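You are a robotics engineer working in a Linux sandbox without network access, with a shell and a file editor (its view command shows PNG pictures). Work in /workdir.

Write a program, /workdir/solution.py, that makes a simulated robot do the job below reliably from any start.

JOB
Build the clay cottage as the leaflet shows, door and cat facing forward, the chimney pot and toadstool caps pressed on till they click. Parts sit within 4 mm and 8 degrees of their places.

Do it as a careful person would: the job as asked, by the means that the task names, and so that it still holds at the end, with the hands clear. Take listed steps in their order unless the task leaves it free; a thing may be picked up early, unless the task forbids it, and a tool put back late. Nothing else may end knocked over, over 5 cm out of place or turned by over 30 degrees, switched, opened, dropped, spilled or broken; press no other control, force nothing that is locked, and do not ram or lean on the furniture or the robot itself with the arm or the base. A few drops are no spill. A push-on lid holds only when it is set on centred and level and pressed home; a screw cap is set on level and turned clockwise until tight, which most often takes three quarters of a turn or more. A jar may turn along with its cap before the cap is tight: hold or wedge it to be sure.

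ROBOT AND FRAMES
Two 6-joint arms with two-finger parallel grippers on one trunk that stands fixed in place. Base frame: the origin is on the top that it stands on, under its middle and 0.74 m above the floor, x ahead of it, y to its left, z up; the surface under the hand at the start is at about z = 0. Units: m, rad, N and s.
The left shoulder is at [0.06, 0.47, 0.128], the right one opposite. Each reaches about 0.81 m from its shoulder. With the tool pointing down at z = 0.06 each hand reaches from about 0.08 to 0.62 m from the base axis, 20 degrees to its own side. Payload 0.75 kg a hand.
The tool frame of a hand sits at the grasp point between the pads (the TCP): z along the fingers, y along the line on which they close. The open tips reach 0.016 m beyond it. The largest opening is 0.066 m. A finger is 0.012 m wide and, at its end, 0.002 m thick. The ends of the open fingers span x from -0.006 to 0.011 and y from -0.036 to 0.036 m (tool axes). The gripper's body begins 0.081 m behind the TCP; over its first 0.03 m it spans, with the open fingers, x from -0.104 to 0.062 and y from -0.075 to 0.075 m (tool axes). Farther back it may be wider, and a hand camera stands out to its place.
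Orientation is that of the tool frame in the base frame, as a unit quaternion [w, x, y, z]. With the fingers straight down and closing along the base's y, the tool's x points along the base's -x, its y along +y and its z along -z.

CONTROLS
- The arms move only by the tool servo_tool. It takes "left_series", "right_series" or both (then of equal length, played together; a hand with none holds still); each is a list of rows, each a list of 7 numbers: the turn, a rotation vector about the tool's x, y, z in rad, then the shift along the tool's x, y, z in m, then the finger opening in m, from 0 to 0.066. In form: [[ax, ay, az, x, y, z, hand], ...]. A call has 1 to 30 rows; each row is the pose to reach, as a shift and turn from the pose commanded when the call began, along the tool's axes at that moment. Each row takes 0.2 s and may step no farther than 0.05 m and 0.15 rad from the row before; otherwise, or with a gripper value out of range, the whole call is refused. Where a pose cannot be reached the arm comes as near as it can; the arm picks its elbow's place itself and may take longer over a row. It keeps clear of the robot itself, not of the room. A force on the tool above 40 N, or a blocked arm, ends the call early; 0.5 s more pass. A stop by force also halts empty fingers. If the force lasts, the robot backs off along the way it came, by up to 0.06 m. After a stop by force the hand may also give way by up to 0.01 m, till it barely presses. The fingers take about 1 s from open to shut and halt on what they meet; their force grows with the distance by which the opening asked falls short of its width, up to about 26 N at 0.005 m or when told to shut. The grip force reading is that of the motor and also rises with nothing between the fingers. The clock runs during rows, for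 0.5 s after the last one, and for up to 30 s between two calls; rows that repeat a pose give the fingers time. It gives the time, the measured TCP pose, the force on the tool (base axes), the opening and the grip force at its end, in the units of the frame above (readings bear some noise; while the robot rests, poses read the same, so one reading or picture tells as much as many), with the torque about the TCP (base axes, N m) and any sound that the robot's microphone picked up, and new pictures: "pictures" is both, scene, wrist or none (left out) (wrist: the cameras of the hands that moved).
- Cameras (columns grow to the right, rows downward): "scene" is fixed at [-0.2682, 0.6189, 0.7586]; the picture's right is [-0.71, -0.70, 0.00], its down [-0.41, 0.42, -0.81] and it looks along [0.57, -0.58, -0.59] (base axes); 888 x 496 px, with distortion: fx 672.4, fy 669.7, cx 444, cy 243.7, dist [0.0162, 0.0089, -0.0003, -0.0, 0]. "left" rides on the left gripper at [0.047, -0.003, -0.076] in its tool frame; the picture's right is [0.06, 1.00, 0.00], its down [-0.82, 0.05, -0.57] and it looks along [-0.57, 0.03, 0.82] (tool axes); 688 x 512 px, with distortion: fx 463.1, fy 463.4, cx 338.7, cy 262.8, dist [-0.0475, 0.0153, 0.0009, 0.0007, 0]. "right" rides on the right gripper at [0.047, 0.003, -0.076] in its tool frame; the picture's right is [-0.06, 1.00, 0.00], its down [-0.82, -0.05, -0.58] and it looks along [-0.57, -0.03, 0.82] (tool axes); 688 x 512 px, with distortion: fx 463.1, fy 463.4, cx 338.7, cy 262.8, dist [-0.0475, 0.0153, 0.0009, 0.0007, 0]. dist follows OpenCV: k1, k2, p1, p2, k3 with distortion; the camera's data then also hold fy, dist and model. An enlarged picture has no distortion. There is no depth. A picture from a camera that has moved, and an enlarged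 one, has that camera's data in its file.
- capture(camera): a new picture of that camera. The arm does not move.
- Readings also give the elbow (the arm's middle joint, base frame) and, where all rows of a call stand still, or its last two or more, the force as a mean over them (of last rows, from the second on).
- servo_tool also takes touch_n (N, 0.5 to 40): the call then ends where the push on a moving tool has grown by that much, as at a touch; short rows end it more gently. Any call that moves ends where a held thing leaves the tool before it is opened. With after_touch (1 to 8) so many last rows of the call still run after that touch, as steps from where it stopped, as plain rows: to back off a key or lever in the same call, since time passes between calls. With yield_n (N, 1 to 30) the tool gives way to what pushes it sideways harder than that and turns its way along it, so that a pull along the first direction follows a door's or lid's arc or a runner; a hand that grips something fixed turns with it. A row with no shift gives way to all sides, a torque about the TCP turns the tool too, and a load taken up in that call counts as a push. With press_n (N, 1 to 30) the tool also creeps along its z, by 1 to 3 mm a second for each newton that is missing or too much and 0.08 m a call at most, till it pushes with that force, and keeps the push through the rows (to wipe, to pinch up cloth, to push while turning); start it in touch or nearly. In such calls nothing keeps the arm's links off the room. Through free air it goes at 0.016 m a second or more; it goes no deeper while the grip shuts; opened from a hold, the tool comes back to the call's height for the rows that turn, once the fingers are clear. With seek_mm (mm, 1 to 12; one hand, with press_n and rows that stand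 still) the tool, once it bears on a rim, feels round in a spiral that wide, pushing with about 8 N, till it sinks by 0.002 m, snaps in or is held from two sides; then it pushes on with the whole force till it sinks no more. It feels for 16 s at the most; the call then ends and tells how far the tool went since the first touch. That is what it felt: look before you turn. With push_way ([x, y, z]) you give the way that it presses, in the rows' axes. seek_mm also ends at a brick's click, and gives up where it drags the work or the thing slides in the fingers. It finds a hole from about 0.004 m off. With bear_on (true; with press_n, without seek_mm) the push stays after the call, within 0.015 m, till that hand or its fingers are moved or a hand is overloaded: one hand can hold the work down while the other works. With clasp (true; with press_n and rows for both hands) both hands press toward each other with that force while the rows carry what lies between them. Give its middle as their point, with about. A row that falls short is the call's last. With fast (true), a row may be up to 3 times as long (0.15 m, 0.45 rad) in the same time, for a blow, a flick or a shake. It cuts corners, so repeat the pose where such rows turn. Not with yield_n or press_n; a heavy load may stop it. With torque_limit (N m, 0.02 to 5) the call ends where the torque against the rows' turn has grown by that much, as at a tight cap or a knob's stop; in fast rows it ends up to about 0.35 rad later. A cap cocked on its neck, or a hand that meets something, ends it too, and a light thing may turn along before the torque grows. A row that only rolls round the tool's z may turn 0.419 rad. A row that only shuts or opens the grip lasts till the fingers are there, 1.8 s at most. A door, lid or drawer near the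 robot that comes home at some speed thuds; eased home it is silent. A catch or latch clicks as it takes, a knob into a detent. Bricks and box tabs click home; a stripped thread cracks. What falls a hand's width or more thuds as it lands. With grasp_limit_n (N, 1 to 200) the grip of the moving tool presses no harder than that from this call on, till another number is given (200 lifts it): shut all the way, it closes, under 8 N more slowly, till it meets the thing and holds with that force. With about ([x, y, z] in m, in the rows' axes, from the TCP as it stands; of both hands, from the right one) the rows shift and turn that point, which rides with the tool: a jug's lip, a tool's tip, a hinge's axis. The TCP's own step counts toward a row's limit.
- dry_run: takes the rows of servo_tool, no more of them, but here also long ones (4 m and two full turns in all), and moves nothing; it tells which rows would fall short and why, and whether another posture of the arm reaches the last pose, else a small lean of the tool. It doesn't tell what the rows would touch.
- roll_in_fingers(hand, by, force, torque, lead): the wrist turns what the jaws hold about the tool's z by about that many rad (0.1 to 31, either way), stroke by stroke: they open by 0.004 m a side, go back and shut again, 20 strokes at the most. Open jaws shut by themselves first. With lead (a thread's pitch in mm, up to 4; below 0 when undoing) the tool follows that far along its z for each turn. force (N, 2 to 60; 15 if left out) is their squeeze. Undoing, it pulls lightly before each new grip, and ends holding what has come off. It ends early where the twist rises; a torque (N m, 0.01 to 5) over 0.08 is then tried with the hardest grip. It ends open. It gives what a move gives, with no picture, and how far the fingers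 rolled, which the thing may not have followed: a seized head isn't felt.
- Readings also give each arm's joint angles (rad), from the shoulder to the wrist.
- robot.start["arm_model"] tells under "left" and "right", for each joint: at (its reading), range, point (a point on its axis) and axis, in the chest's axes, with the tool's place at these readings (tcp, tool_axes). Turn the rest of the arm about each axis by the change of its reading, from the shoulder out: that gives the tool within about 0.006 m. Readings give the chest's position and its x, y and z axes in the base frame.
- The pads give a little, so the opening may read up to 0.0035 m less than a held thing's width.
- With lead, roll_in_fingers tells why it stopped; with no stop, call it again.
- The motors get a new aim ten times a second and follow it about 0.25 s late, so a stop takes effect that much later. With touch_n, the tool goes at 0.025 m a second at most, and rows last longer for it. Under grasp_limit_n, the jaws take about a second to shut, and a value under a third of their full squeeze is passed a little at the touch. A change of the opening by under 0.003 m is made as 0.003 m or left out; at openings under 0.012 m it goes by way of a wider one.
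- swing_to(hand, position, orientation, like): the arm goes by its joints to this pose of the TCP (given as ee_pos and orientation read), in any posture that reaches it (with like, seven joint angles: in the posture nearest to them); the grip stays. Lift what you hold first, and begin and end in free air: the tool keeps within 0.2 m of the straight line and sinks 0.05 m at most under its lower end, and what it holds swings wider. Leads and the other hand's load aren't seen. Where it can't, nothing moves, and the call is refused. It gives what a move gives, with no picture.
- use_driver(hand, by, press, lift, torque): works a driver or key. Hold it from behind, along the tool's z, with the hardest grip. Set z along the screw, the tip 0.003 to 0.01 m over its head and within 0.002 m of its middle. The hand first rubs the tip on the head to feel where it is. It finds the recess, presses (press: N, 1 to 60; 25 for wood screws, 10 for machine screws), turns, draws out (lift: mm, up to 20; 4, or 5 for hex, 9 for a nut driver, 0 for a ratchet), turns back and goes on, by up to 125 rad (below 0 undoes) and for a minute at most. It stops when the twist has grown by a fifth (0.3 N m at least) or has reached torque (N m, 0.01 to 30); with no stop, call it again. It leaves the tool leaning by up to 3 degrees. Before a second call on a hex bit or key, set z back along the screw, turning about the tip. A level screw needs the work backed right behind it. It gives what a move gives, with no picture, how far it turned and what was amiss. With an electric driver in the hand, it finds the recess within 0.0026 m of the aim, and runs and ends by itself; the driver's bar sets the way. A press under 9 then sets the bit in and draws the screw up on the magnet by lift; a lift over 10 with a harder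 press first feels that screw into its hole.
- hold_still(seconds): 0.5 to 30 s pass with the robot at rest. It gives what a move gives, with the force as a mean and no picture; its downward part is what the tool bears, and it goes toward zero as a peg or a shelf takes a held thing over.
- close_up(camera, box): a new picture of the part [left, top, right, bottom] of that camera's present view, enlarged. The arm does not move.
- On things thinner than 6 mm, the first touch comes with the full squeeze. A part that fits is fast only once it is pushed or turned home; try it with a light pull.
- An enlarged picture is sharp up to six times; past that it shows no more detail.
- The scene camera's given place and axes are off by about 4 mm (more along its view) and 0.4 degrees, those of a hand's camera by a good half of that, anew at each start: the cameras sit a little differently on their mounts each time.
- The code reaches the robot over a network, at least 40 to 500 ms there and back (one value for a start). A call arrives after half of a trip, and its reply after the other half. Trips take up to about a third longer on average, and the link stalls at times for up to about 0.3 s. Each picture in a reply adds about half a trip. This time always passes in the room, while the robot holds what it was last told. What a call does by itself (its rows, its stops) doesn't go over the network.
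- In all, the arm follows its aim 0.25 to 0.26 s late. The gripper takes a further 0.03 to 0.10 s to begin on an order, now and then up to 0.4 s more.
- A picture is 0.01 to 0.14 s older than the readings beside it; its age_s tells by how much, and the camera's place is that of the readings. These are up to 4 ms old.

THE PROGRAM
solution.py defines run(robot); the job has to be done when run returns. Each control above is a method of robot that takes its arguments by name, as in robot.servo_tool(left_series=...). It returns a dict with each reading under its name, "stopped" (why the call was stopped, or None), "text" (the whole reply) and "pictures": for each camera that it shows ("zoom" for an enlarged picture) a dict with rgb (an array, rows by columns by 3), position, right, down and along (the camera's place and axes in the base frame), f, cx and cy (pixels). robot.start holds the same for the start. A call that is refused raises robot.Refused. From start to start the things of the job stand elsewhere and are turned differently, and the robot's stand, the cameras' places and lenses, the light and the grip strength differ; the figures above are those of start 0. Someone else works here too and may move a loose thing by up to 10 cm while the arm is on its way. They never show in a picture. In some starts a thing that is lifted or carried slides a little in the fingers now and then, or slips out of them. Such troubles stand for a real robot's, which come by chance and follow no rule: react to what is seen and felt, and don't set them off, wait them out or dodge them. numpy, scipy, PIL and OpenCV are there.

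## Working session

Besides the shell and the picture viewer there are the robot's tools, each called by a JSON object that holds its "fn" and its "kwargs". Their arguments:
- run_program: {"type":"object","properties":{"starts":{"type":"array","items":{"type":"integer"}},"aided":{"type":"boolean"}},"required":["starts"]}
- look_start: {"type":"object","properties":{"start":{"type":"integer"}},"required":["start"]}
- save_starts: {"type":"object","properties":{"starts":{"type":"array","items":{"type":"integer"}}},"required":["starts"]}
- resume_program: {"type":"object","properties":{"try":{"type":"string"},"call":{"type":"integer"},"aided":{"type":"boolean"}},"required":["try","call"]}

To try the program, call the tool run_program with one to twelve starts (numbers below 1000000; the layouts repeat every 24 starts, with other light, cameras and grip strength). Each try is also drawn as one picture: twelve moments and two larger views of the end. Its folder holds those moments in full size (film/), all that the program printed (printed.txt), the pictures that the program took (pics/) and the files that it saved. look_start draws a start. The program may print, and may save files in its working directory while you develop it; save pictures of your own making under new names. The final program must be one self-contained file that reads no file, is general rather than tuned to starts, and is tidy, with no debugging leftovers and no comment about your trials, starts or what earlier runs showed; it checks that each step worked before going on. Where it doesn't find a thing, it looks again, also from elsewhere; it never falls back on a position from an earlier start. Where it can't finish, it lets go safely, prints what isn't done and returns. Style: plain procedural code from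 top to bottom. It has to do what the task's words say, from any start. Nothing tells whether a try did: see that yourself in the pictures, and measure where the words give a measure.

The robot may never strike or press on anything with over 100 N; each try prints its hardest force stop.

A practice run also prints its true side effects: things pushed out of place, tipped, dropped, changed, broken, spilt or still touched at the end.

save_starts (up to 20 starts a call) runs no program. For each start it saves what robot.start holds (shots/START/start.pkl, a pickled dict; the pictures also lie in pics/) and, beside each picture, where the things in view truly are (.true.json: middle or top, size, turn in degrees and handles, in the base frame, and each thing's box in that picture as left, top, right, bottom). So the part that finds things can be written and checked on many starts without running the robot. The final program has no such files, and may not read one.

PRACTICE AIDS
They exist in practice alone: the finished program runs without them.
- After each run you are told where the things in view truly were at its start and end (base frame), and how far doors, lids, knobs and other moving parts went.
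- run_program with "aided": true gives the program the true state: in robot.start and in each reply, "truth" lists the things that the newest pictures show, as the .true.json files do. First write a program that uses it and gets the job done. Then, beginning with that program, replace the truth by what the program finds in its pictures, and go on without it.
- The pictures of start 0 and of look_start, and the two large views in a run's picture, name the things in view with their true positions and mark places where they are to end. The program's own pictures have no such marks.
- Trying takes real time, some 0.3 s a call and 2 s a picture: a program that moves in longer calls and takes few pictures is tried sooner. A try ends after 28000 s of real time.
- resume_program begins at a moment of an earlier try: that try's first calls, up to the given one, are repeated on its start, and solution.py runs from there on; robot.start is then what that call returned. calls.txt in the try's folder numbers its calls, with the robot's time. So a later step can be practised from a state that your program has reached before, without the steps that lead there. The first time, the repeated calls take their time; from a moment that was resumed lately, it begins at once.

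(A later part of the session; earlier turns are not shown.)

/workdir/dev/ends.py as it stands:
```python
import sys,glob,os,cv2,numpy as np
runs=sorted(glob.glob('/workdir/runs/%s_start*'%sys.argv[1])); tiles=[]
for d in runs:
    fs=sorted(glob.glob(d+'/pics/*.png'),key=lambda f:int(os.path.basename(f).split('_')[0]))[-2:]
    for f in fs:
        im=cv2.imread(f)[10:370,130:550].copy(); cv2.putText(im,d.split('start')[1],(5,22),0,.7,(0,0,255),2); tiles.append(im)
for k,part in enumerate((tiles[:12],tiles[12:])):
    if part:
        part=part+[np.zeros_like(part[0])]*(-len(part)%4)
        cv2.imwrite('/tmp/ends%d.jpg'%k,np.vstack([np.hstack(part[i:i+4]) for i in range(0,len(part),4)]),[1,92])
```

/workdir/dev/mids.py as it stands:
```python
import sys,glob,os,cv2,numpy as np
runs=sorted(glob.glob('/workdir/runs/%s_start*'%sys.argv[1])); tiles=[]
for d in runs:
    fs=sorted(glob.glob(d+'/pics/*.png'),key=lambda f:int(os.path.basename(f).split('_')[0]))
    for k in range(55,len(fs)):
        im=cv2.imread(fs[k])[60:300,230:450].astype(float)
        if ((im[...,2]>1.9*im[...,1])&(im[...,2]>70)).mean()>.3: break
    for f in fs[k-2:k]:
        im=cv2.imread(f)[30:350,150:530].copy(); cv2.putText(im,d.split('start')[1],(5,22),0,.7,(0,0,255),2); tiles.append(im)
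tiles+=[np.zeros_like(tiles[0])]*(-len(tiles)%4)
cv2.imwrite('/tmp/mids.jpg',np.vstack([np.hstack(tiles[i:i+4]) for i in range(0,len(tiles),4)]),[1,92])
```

```bash
cd /workdir; cat src/6_plans.py
```

```text
# ---------------------------------------------------------------- grips and free ways

def grips(height, width, headings, tilts, cost=0.0, at=(0, 0), rolls=(0,), leeway=0.0):
    """Ways to hold a part: the tool's pose in the part's frame, with the fingertips at this height."""
    return [Record(width=width * MM, cost=cost + (tilt / 25) ** 2, leeway=leeway * MM,
                   tool=shift(at[0] * MM, at[1] * MM, height * MM) @ turn("z", heading * DEG) @ turn("y", np.pi - tilt * DEG)
                   @ turn("z", roll * DEG) @ shift(*-PINCH))
            for heading, tilt, roll in product(headings, tilts, rolls)]


def edge_grips(height, width, headings):
    """Ways to hold by its edges a thin part that lies flat, with the fingertips just clear of what it lies on."""
    return [grip for heading, tilt in product(headings, SLANTS)
            for grip in grips(height, width, [heading], [tilt], at=(0, -1.8 * np.sign(tilt * (180 - heading))), leeway=-1.5)]


TAKING_GAP, LEAVING_GAP = 0.012, 0.008  # how much wider than a part the fingers open
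EASY_CARRY = 12
TABLE_SPOTS = [np.array([x, y, 0]) for x in np.arange(0.10, 0.46, 0.015) for y in np.arange(-0.36, 0.14, 0.015)]
STORED_IN = {"door": ("door", "wall"), "wall": ("door", "wall"), "fence": ("fence", "door", "wall"), "log": ("log",)}
TILTS = (0, -10, 10, -20, 20, -30, 30)
SLANTS = (-45, 45, -55, 55, -35, 35, -90, 90)
GRIPS = {
    "light": grips(13.5, 38, [0], TILTS[:5]),
    "log": grips(46, 14, [0], TILTS),
    "wall": grips(46, 6, [0], TILTS),
    "door": grips(46, 6, [0, 180], TILTS),
    "roof": grips(43, 12, [0, 180], TILTS[:5], at=(1, 0)) + grips(44.5, 12, [0, 180], TILTS[5:], at=(1, 0)),
    "pot": grips(13, 17.8, [0], (-75, -65, -55, -45), -4) + grips(13, 17.8, [0], (-110, -90), -7)
    + grips(13, 17.8, [0], TILTS[:3] + (45, 55)),
    "stem": grips(21, 14, [0], TILTS),
    "cap": grips(2.5, 32, [0], TILTS[:5]),
    "cat": grips(20, 19.7, [90, 270], TILTS),
    "fence": grips(22, 43.7, [90], TILTS + (-40, 40)),
}
SPARE_GRIPS = {  # for a part that lies awkwardly or has fallen over
    "light": grips(11, 38, [0], SLANTS),
    "log": grips(46, 14, [0], SLANTS),
    "wall": grips(59, 6, [0], TILTS, 3) + edge_grips(48, 52, [90]),
    "door": grips(59, 6, [0, 180], TILTS, 3) + edge_grips(48, 52, [90, 270]),
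    "roof": [],
    "pot": grips(13, 17.8, [0], (70, 90, 110, -125, 125, -135, 135, -145, 145), -7) + grips(13, 26, [0], [90], -7, rolls=(-90, 90)),
    "stem": grips(27, 14, [0], TILTS + SLANTS),
    "cap": [],
    "cat": grips(20, 19.7, [90, 270], SLANTS) + grips(26, 18, [0, 180], SLANTS + TILTS, 2, (0, -0.5)),
    "fence": grips(29, 43.7, [90], TILTS + SLANTS, 2) + edge_grips(26, 43.7, [90]),
}

ROBOT_SKIN = skin([solid(rod(0, 0, 0, 38, 50), "black"), solid(rod(0, 0, 38, 85, 38), "black"),
                   solid(np.vstack([ring(0, 0, 60, 27), ring(-110, 0, 480, 27)]), "black")]
                  + [solid(rod(60, y, low, high, radius), "black")
                     for y in (-470, 470) for low, high, radius in ((0, 22, 108), (22, 85, 72), (85, 170, 55))], 0.012)
# The controller keeps a hand off the arms' feet and the trunk: a point of the tool, one of the robot, and their least distance.
GUARDS = np.array([[*point, 60, y, 13, least] for y in (-470, 470)
                   for point, least in (((0, 30, -25), 152), ((0, -30, -25), 152), ((-20, 0, -150), 215))]
                  + [[-10, 0, -65, x, 0, z, 120] for x, z in ((0, 50), (-55, 170))]) * MM
HAND_SKIN = skin(fingers(WIDE_OPEN) + GRIPPER_BODY, 0.015)


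def obstacles(bench, *ignored):
    """Points on all that the hand must stay clear of."""
    return np.vstack([ROBOT_SKIN] + [apply(pose_of(thing), thing.kind.skin) for thing in bench.things
                                     if not thing.lost and not any(thing is other for other in ignored)])


def other_arm(bench, arm):
    return bench.arms["left" if arm.side == "right" else "right"]


def around_arm(bench, arm):
    """The obstacles for a hand on its way, among them the other hand."""
    held = family(bench, arm.load) if arm.load else []
    return np.vstack([obstacles(bench, *held), apply(other_arm(bench, arm).local, HAND_SKIN)])


def hand_shape(opening, load=None):
    """The solids of the hand, each with the room that it needs beyond that of the fingertips."""
    solids = [(body, np.eye(4), room * MM) for body, room in zip(fingers(opening) + GRIPPER_BODY, (0, 0, 2, 2, 2, 2, 3, 3, 3, 6))]
    return solids + [(body, load.local, 0) for body in (load.kind.solids if load else []) if not body.flat]


def guard_room(tool):
    """How far the hand is from where the controller stops it, give or take 15 mm."""
    return np.min(norm(apply(tool, GUARDS[:, :3]) - GUARDS[:, 3:6], axis=1) - GUARDS[:, 6])


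def clearance(tool, shape, points):
    """About how far the hand is from the table, the robot's guards and the points, up to 30 mm."""
    least = min(0.03, guard_room(tool) + 0.018)
    points = apply(inv(tool), points[np.sum((points - apply(tool, -0.07 * UP)) ** 2, 1) < 0.22 ** 2])
    for body, pose, room in shape:
        least = min(least, apply(tool @ pose, body.points)[:, 2].min() + 0.003 - room)
        near = points[np.sum((points - apply(pose, body.centre)) ** 2, 1) < (body.radius + 0.03) ** 2]
        if len(near):
            least = min(least, (apply(inv(pose), near) @ body.planes[:, :3].T + body.planes[:, 3]).max(1).min() - room)
    return least


def stance_cost(arm, tool, shape, points, leeway):
    """How awkward it is to work with the tool at this pose, and to come and go."""
    glance = (tool @ arm.mount)[2, 2]
    if tool[2, 2] > 0.01 or glance > 0.05:
        return np.inf
    poses = [tool, tool @ shift(z=-0.02), tool @ shift(z=-0.05), moved(tool, 0.02 * UP), moved(tool, 0.05 * UP)]
    angles = [inverse(arm.side, pose) for pose in poses + [moved(tool, min(0.1, 0.19 - tool[2, 3]) * UP)]]
    room, stretch = min(joint_room(q - arm.offsets) for q in angles), max(1.05 - angles[4][2], 0)
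    if room < 0.06 or stretch > 0.4 or np.ptp(angles, axis=0).max() > 1:
        return np.inf
    gap = min(clearance(pose, shape, points) for pose in poses) - leeway
    if gap < 0.0015:
        return np.inf
    failures = sum(norm(pose[:3, 3] - tool[:3, 3]) < 0.12 and np.sum(pose[:3, :3] * tool[:3, :3]) > 2.88 for pose in arm.failures)
    if failures > 2:
        return np.inf
    cramped = 0.012 / gap + 0.35 / room + 80 * stretch ** 2 + 300 * max(0.012 - guard_room(tool), 0)
    return cramped + 0.05 * angles[0][5] ** 2 + 8 * max(glance + 0.4, 0) + 8 * failures


def best_stance(arm, sort, pose, tool, shape, points, leeway):
    """The cost and the equivalent pose of the part at which a grip is least awkward. The fingers close about level."""
    poses = [pose @ spin for spin in variants(sort) if abs((pose @ spin @ tool)[2, 1]) < (0.7 if sort.symmetry else 0.14)]
    costs = [stance_cost(arm, spun @ tool, shape, points, leeway) for spun in poses]
    return min(zip(costs, poses), key=lambda item: item[0], default=(np.inf, pose))


def seat_pose(holder, place):
    """Where a part comes to rest when it is put in a place."""
    return place.seat if holder is None else moved(pose_of(holder) @ place.seat, place.tight * UP)


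def standoff(arm, poses, shape, points):
    """The first of these poses that is well clear of everything, or else the last that the arm reaches."""
    poses = [pose for pose in poses if joint_room(inverse(arm.side, pose) - arm.offsets) > 0.03] or poses[:1]
    return next((pose for pose in poses if clearance(pose, shape, points) > 0.012), poses[-1])


def stances(part, pose, options, points, gap):
    """The cost and the part's equivalent pose for each pair of arm and grip that can work at a pose."""
    found = []
    for arm, grip in options:
        if norm(pose[:3, 3] - SHOULDER[arm.side]) < 0.8:
            cost, spun = best_stance(arm, part.kind, pose, grip.tool, hand_shape(grip.width + gap), points, grip.leeway)
            found += [Record(arm=arm, grip=grip, cost=cost, spin=inv(pose) @ spun)] if cost < np.inf else []
    return found


def best_carry(part, known, pose, points, gap):
    """The cheapest of the stances known for one end of a carry, counting its other end at this pose too."""
    carries = [Record(**{**vars(one), "cost": one.grip.cost + one.cost + other.cost})
               for one in known for other in stances(part, pose, [(one.arm, one.grip)], points, gap)]
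    return min(carries, key=lambda carry: carry.cost, default=None)


def free_spots(part, points, spots=TABLE_SPOTS):
    """Some of these spots on which a part would stand clear of the points, those that both hands reach first."""
    needed, ranked, chosen = norm(part.kind.points[:, :2], axis=1).max() + 0.012, [], []
    for spot in spots:
        room = norm(points[(points[:, 2] > spot[2] + 0.005) & (points[:, 2] < 0.2), :2] - spot[:2], axis=1).min() - needed
        reach = max(norm(spot[:2] - shoulder[:2]) for shoulder in SHOULDER.values())
        ranked += [(reach - min(room, 0.03), spot)] if room > 0 else []
    for _, spot in sorted(ranked, key=lambda item: item[0]):
        if len(chosen) < 8 and all(norm(spot - other) > 0.035 for other in chosen):
            chosen.append(spot)
    return chosen


def table_stops(part, points, rests, spots=TABLE_SPOTS):
    return [(None, Record(seat=moved(rest, spot), depth=0, tight=0, floor=spot[2]))
            for spot in free_spots(part, points, spots) for rest in rests]


def stopovers(bench, part, points):
    """Free places where a part can wait for another grip or hand, the handiest first: holders and sockets."""
    if part.name in STORED_IN:
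        stores = [thing for thing in bench.things if thing.name in STORES]
        return [(store, place) for store in stores for place in empty_sockets(bench, store) if place.holds in STORED_IN[part.name]]
    on_rack = [apply(pose_of(the(bench, "rack")), np.array([0, y, 0.016])) for y in (-0.08, -0.06, -0.04) if part.name == "roof"]
    return table_stops(part, points, resting_poses(part.name, False), TABLE_SPOTS + on_rack)


def present_hold(part):
    grip = Record(tool=inv(part.local), width=part.width, cost=0.0, leeway=-0.002)
    return Record(arm=part.holder, grip=grip, cost=0.0)


def by_stopovers(part, taking, leaving, stops, points):
    """Routes from these stances through a stopover to those: each one's cost and first carry, and where that goes."""
    routes = []
    for tried, (store, stop) in enumerate(stops if taking and leaving else ()):
        if tried >= 6 and any(route.cost < EASY_CARRY + tried / 2 for route in routes):
            break
        second = best_carry(part, leaving, seat_pose(store, stop), points, TAKING_GAP)
        first = second and best_carry(part, taking, seat_pose(store, stop), points, LEAVING_GAP)
        routes += [Record(cost=first.cost + second.cost + 2, carry=first, holder=store, place=stop)] if first else []
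    return routes


def plan_step(bench, part, holder, place, avoid):
    """The next carry of a part toward its place: straight there, or to a stopover, or round where it lies."""
    points, goal, routes = obstacles(bench, part), seat_pose(holder, place), []
    for choice in (GRIPS[part.name], GRIPS[part.name] + SPARE_GRIPS[part.name]):
        options = list(product(bench.arms.values(), choice))
        taking = [present_hold(part)] if is_held(bench, part) else stances(part, pose_of(part), options, points, TAKING_GAP)
        direct = best_carry(part, taking, goal, points, LEAVING_GAP)
        routes += [Record(cost=direct.cost, carry=direct, holder=holder, place=place)] if direct else []
        if not direct or direct.cost > EASY_CARRY or place is avoid:
            leaving = stances(part, goal, options, points, LEAVING_GAP)
            routes += by_stopovers(part, taking, leaving, stopovers(bench, part, points), points)
        if any(route.cost < 2 * EASY_CARRY for route in routes):
            break
    if not routes and pose_of(part)[2, 2] < 0.7:
        ends = (stances(part, seat_pose(*stop), options, points, LEAVING_GAP) for stop in stopovers(bench, part, points))
        rests = [rest for rest in resting_poses(part.name, True) if rest[2, 2] < 0.7]
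        routes = by_stopovers(part, taking, next(filter(None, ends), []), table_stops(part, points, rests), points)
    if not routes:
        part.lost = part.holder is None
        raise Trouble("no hand can carry the " + part.name + " to its place")
    best = min(routes, key=lambda route: route.cost + 100 * (route.place is avoid))
    return best.carry, best.holder, best.place


def swing_between(bench, arm, start, end):
    """Swings from these joint angles to those. A wide swing that the controller refuses is made in steps."""
    try:
        swing(bench, arm, forward(arm.side, end))
    except bench.robot.Refused:
        if abs(end - start).max() < 1.2:
            raise
        for part in (1 / 3, 2 / 3, 1):
            swing(bench, arm, forward(arm.side, start + (end - start) * part))


def travel(bench, arm, goal):
    """Takes the hand to a pose in free air, over the things that are in the way."""
    shape, points = hand_shape(arm.asked if not arm.load else arm.opening, arm.load), around_arm(bench, arm)
    ends = [inverse(arm.side, pose) for pose in (arm.local, goal)]
    margin = min(0.018, *[clearance(pose, shape, points) - 0.002 for pose in (arm.local, goal)])
    ways = [[]]
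    for back, height in product((0, 0.06), (0.10, 0.13, 0.16, 0.19, 0.22, 0.26, 0.30)):
        drawn_back = [pose @ shift(z=-back) for pose in (arm.local, goal)]
        raised = [inverse(arm.side, moved(pose, (height - pose[2, 3]) * UP)) for pose in drawn_back if pose[2, 3] < height - 0.01]
        ways.append([np.clip(q, JOINT_LOW + 0.06, JOINT_HIGH - 0.06) for q in raised])
    drawn_in = np.array([(ends[0][0] + ends[1][0]) / 2, -0.35, 1.75, 0, 1.7, (ends[0][5] + ends[1][5]) / 2])
    ways += [way[:1] + [drawn_in] + way[1:] for way in ways[3:]]
    for way in ways:
        legs = list(zip([ends[0]] + way, way + [ends[1]]))
        steps = (a + (b - a) * part for a, b in legs for part in np.linspace(0, 1, int(np.abs(b - a).max() / 0.05) + 3))
        if all(clearance(forward(arm.side, q), shape, points) > margin for q in steps):
            arm.parked = False
            try:
                for start, end in legs:
                    swing_between(bench, arm, start, end)
                return
            except bench.robot.Refused:
                if end is ends[1]:
                    break
    arm.failures.append(goal)
    raise NoWay("there is no free way for the " + arm.side + " hand")
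```

```bash
cd /workdir; cat src/8_job.py
```

```text
# ---------------------------------------------------------------- the job

# The leaflet's order, in three stages. The cottage is looked over after each.
STAGES = (("light", "log", "door", "wall"), ("roof", "pot"), ("stem", "cap", "cat", "fence"))
LEAFLET = sum(STAGES, ())


def make_safe(bench):
    """After a trouble: lifts the hands off the work, and opens those that are empty."""
    for arm in bench.arms.values():
        if not arm.load and arm.asked == 0:
            set_fingers(bench, arm, arm.opening + TAKING_GAP)
        if arm.local[2, 3] < 0.17:
            glide(bench, arm, moved(arm.local, 0.045 * UP), 0.008, free=False)
        if not arm.load and arm.asked < WIDE_OPEN:
            set_fingers(bench, arm, WIDE_OPEN)


def carry(bench, part, holder, place):
    """Takes a part one step toward its place: there, or to a stopover."""
    if is_held(bench, part):
        check_grip(part.holder)
        if not part.steady:
            examine(bench, part.holder)
    elif part.name in OTHER_WAYS and part.holder is None and not part.known_way_round:
        check_way_round(bench, part)
    plan, store, stop = plan_step(bench, part, holder, place, part.misfits[-1] if len(part.misfits) > 2 else None)
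    if not is_held(bench, part):
        if part.name == "roof" and stop is place:
            scout(bench, plan.arm, holder, place)
        pick(bench, part, plan)
        if part.floor is None:
            part.floor, part.steady = 0.0, False
            return
    part.misfits.append(stop)
    if put(bench, part, store, stop):
        part.misfits = []


def is_fitted(part):
    in_cottage = part.seat is not None and base_of(part).name == "lawn"
    return in_cottage and not out_of_place(part, part.local) and (part.clicked or not part.seat.tight)


def open_places(bench, names):
    """The places of the cottage for such parts that still need work, in the leaflet's order, each with the part in it."""
    cottage = family(bench, the(bench, "lawn"))
    places = [(holder, place, None) for holder in cottage for place in empty_sockets(bench, holder)]
    places += [(part.holder, part.seat, part) for part in cottage[1:] if not is_fitted(part)]
    places = [item for item in places if item[1].holds in names]
    return sorted(places, key=lambda item: (LEAFLET.index(item[1].holds), item[2] is None))


def next_part(bench, name):
    parts = [thing for thing in bench.things if thing.name == name and base_of(thing).name != "lawn"]
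    return min(parts, key=lambda part: (not is_held(bench, part), norm(middle_of(part) - SHOULDER["right"])))


def work(bench, names):
    """Does the next thing that these parts need. A part in the fingers comes first."""
    held = [arm.load for arm in bench.arms.values() if arm.load]
    for thing in bench.things:
        if thing.lost and thing.holder is None:
            find(bench, thing)
    places = [item for item in open_places(bench, [held[0].name]) if item[2] is None] if held else open_places(bench, names)
    for holder, place, part in places[:1]:
        if part is None:
            carry(bench, next_part(bench, place.holds), holder, place)
        elif not out_of_place(part, part.local):
            press(bench, part)
        elif part.name == "roof":
            centre_roof(bench, part)
        else:
            carry(bench, part, holder, place)


def inspect(bench):
    """Looks the cottage over from two sides. A part that should show well and does not is looked for."""
    lawn = the(bench, "lawn")
    arm, parts = nearer_arm(bench, middle_of(lawn)), family(bench, lawn)[1:]
    park(bench, other_arm(bench, arm))
    fits, roofs = [], []
    for around in (-60, 60):
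        view = look_at(bench, arm, middle_of(lawn) + 0.03 * UP, 0.3, around)
        update_base(bench, view, lawn)
        fits.append([observe_part(bench, view, part) for part in parts])
        roofs.append([part.local for part in parts if part.name == "roof"])
    for first, second in zip(*roofs):
        the(bench, "roof").local = between(first, second, 0.5)
    for part, views in zip(parts, zip(*fits)):
        if not any(map(good, views)) and any(fit and fit.share > 0.5 for fit in views):
            confirm(bench, arm, part)


def build(bench, names):
    """Works until a look at the cottage shows all these parts in place, and tries again after troubles."""
    troubles = []
    for _ in range(100):
        try:
            if not open_places(bench, names):
                inspect(bench)
                if not open_places(bench, names):
                    return
            work(bench, names)
            troubles = []
        except (Trouble, bench.robot.Refused) as trouble:
            troubles.append(str(trouble))
            if troubles.count(str(trouble)) > 4:
                raise
            print("Trying again, because", trouble)
            with suppress(Trouble, bench.robot.Refused):
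                make_safe(bench)
    raise Trouble("the tries are used up")


def set_down(bench, arm):
    """Puts the hand's load down at a stopover or, failing that, on the nearest free spot of the table."""
    part, points = arm.load, obstacles(bench, arm.load)
    for store, stop in stopovers(bench, part, points)[:20]:
        with suppress(Trouble):
            if arm.load is None or put(bench, part, store, stop):
                return
    spots = free_spots(part, points)
    if arm.load and spots:
        spot = min(spots, key=lambda spot: norm(spot - middle_of(part)))
        travel(bench, arm, pointing(spot + 0.12 * UP, bearing(arm, spot)))
        glide(bench, arm, moved(arm.local, -apply(pose_of(part), part.kind.points)[:, 2].min() * UP), 0.005, free=False)
        lose(part)
        let_go(bench, arm, part)


def clear_hands(bench):
    for arm in sorted(bench.arms.values(), key=lambda arm: arm.load is None):
        with suppress(Trouble, bench.robot.Refused):
            make_safe(bench)
            if arm.load:
                set_down(bench, arm)
        with suppress(Trouble, bench.robot.Refused):
            park(bench, arm)


def run(robot):
    bench = Record(robot=robot, arms={side: new_arm(side, robot.start) for side in SHOULDER}, things=[], clicks=0)
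    note(bench, robot.start)
    try:
        survey(bench)
        for stage in range(len(STAGES)):
            build(bench, sum(STAGES[:stage + 1], ()))
        print("The cottage is built.")
    except (Trouble, robot.Refused) as trouble:
        undone = [part.name for part in bench.things if part.name in LEAFLET and not is_fitted(part)] + missing(bench)
        print("Stopping, because", trouble)
        print("Not done:", ", ".join(name for name in undone if name in LEAFLET) or "the last check")
    clear_hands(bench)
```

```bash
cd /workdir; python3 dev/ends.py 055; python3 dev/mids.py 055; ls -la /tmp/ends*.jpg /tmp/mids.jpg; cat dev/check053.py | head -50; cat dev/tilt.py
```

```text
-rw-r--r-- 1 agent agent 362034 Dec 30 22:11 /tmp/ends0.jpg
-rw-r--r-- 1 agent agent 257900 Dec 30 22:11 /tmp/ends1.jpg
-rw-r--r-- 1 agent agent 501158 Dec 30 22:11 /tmp/mids.jpg
import numpy as np
T={
101:"lawn .178 -.155 .008 180;door .203 -.133 .039 180;wall .202 -.206 .039 0;wall .167 -.17 .039 -90;log .239 -.206 .039 0;log .239 -.134 .039 0;log .167 -.206 .039 0;log .167 -.134 .039 0;roof .203 -.17 .094 179;stem .118 -.205 .028 0;stem .106 -.159 .028 0;fence .162 -.093 .024 0;fence .244 -.093 .024 0;cat .11 -.104 .031 -179;pot .167 -.2 .12 0;cap .106 -.159 .052 0",
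102:"lawn .345 -.124 .008 -82;door .32 -.102 .039 -82;wall .352 -.061 .039 8;log .387 -.057 .039 0;log .316 -.066 .039 0;log .326 -.138 .039 0;roof .357 -.097 .094 -82;fence .286 -.148 .024 -82;fence .275 -.067 .024 -82;cat .304 -.198 .031 -82;pot .392 -.128 .12 0;cap .359 -.195 .052 0",
103:"lawn .286 -.109 .008 -89;light .301 -.083 .023 0;door .262 -.085 .039 -89;wall .337 -.083 .039 -89;wall .3 -.047 .039 1;wall .301 -.119 .039 1;log .336 -.047 .039 0;log .264 -.049 .039 0;log .265 -.121 .039 0;roof .3 -.084 .094 -89;stem .291 -.181 .028 0;fence .224 -.126 .024 -89;fence .223 -.044 .024 -89;cat .237 -.178 .031 -88;pot .331 -.119 .12 0;cap .291 -.181 .052 0",
104:"lawn .36 -.224 .008 -105;light .381 -.203 .023 0;door .345 -.194 .039 -105;wall .39 -.169 .039 -15;wall .371 -.238 .039 -15;log .426 -.178 .039 0;log .356 -.159 .039 0;log .337 -.229 .039 0;roof .38 -.203 .094 -105;stem .393 -.294 .028 0;stem .345 -.294 .028 0;fence .296 -.223 .024 -105;fence .318 -.143 .024 -105;cat .294 -.276 .031 -105;pot .4 -.246 .12 0;cap .393 -.294 .052 0",
105:"lawn .236 -.12 .008 -93;light .253 -.096 .023 0;door .215 -.094 .039 -93;wall .289 -.098 .039 -93;wall .255 -.061 .039 -3;wall .251 -.132 .039 -3;log .291 -.062 .039 0;log .219 -.058 .039 0;log .215 -.131 .039 0;roof .253 -.096 .094 -93;stem .236 -.193 .028 0;fence .173 -.134 .024 -93;fence .178 -.051 .024 -93;cat .183 -.185 .031 -93;pot .281 -.133 .12 0;cap .236 -.193 .052 0",
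106:"lawn .318 -.099 .008 90;light .302 -.125 .023 0;door .34 -.125 .039 90;wall .266 -.124 .039 -90;wall .303 -.162 .039 0;wall .302 -.088 .039 0;log .266 -.161 .039 0;log .266 -.088 .039 0;log .338 -.089 .039 0;roof .303 -.124 .094 90;stem .268 -.04 .028 0;fence .38 -.083 .024 90;fence .379 -.166 .024 90;cat .368 -.032 .031 91;pot .273 -.088 .12 0;cap .314 -.027 .052 0",
107:"lawn .305 -.116 .008 104;light .297 -.144 .023 0;door .334 -.134 .039 104;wall .305 -.179 .039 14;wall .287 -.109 .039 14;log .27 -.187 .039 0;log .252 -.118 .039 0;log .323 -.1 .039 0;roof .296 -.144 .094 104;stem .241 -.069 .028 0;stem .283 -.047 .028 0;fence .361 -.084 .024 104;fence .381 -.164 .024 104;cat .337 -.038 .031 104;pot .258 -.116 .12 0;cap .241 -.069 .052 0",
108:"lawn .177 -.144 .008 -97;door .158 -.116 .039 -97;wall .199 -.085 .039 -7;log .235 -.089 .039 0;log .163 -.081 .039 0;log .155 -.153 .039 0;roof .195 -.121 .094 -97;fence .113 -.152 .024 -97;fence .123 -.071 .024 83;cat .119 -.205 .031 -96;pot .221 -.16 .12 0;cap .172 -.216 .052 0;cap .219 -.209 .052 0",
110:"lawn .298 -.113 .008 -2;light .274 -.097 .023 0;wall .274 -.061 .039 -2;wall .237 -.096 .039 -92;wall .309 -.098 .039 -92;log .238 -.06 .039 0;log .236 -.133 .039 0;log .311 -.063 .039 0;roof .273 -.098 .094 -2;stem .37 -.112 .028 0;stem .359 -.066 .028 0;fence .312 -.176 .024 -2;fence .23 -.173 .024 -2;cat .365 -.166 .031 -2;pot .31 -.069 .12 0;cap .37 -.112 .052 0",
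111:"lawn .223 -.087 .008 13;light .195 -.078 .023 0;wall .187 -.043 .039 -167;wall .16 -.086 .039 -77;wall .23 -.07 .039 -77;log .152 -.051 .039 0;log .222 -.035 .039 0;log .238 -.106 .039 0;roof .194 -.079 .094 13;stem .292 -.067 .028 0;stem .27 -.026 .028 0;fence .252 -.145 .024 13;fence .172 -.163 .024 13;cat .3 -.121 .031 13;pot .222 -.042 .12 0;cap .27 -.026 .052 0"}
H=np.array([-25,15])
P={'light':[(*H,23,None)],'door':[(-25,-22.5,39,(0,360))],'wall':[(-25,51,39,(0,180)),(-61,15,39,(90,180)),(11,15,39,(90,180))],
'log':[(*(H+[a,b]),39,None) for a in(-36,36) for b in(-36,36)],'roof':[(*H,94,(0,360))],'pot':[(11,45,120,None)],
'stem':[(72,4,28,None),(60,50,28,None)],'cap':[(72,4,52,None),(60,50,52,None)],'fence':[(-66,-62,24,(0,180)),(16,-62,24,(0,180))],'cat':[(68,-50,31,(0,360))]}
for s,t in T.items():
    rows=[(r.split()[0],*map(float,r.split()[1:])) for r in t.split(';')]; _,x,y,_,a=rows[0]; c,n=np.cos(np.radians(a)),np.sin(np.radians(a)); out=[]
    for k,X,Y,Z,A in rows[1:]:
        p=1e3*np.array([c*(X-x)+n*(Y-y),-n*(X-x)+c*(Y-y),Z]); g=min(P[k],key=lambda g:np.linalg.norm(p-g[:3]))
        out.append((np.linalg.norm(p-g[:3]),abs((A-a-g[3][0]+g[3][1]/2)%g[3][1]-g[3][1]/2) if g[3] else 0,k))
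    print(s,len(out),'worst %.1f mm (%s)'%(max(out)[0],max(out)[2]),'worst turn',max(o[1] for o in out))
import os; os.environ['OMP_NUM_THREADS']=os.environ['OPENBLAS_NUM_THREADS']='1'
import sys; sys.path.insert(0,'/workdir/dev')
from surv import *
def last_views(run,n=2):
    fs=sorted(glob.glob('/workdir/runs/%s/ov/*.pkl'%run),key=lambda f:int(os.path.basename(f)[:-4])); return [loadview(f) for f in fs[-n:]]
def bad_views(ns=(726,728,724)):
    if not os.path.exists('/workdir/v/bad116.pkl'):
        from recal import recal
        b0,view=recal('055_start116'); dump((b0.arms,the(b0,'lawn').local,[view('/workdir/runs/055_start116/pics/%d_right.png'%n) for n in ns]),'/workdir/v/bad116.pkl')
    arms,pose,V=load('/workdir/v/bad116.pkl'); out=[]
    for v in V:
        b,_=last_views('052_start212',1)[0]; b.arms=arms; lawn=the(b,'lawn'); lawn.local=pose; update_base(b,v,lawn); out.append((b,v))
    return out
def report(b,v,tag,names=('fence',)):
    for part in family(b,the(b,'lawn'))[1:]:
        if part.name in names:
            s=fit_part(b,v,part,part.local,SNUG); line=[fs(s)]
            for cov in (SEATED*4,spread(3,3,3,6,6,3)):
                r=fit_part(b,v,part,part.local,carried(cov,shift(*-part.kind.centre)))
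                if r: l=inv(pose_of(part.holder))@v.pose@r.seen; o=offset(part,l); line.append('%.2f %s %s %s'%(r.score,mm(o[:3]).round(0),np.degrees(o[3:]).round(0),'OUT' if out_of_place(part,l) else ''))
            print(tag,part.name,mm(part.local[:2,3]).round(),' | '.join(line))
if __name__=='__main__':
    B=bad_views()
    for b,v in B: report(b,v,'bad')
    sheet([overlay(b,v,1) for b,v in B],3)
    for d in sorted(glob.glob('/workdir/runs/052_*')):
        for b,v in last_views(os.path.basename(d)): report(b,v,d[-3:])
```

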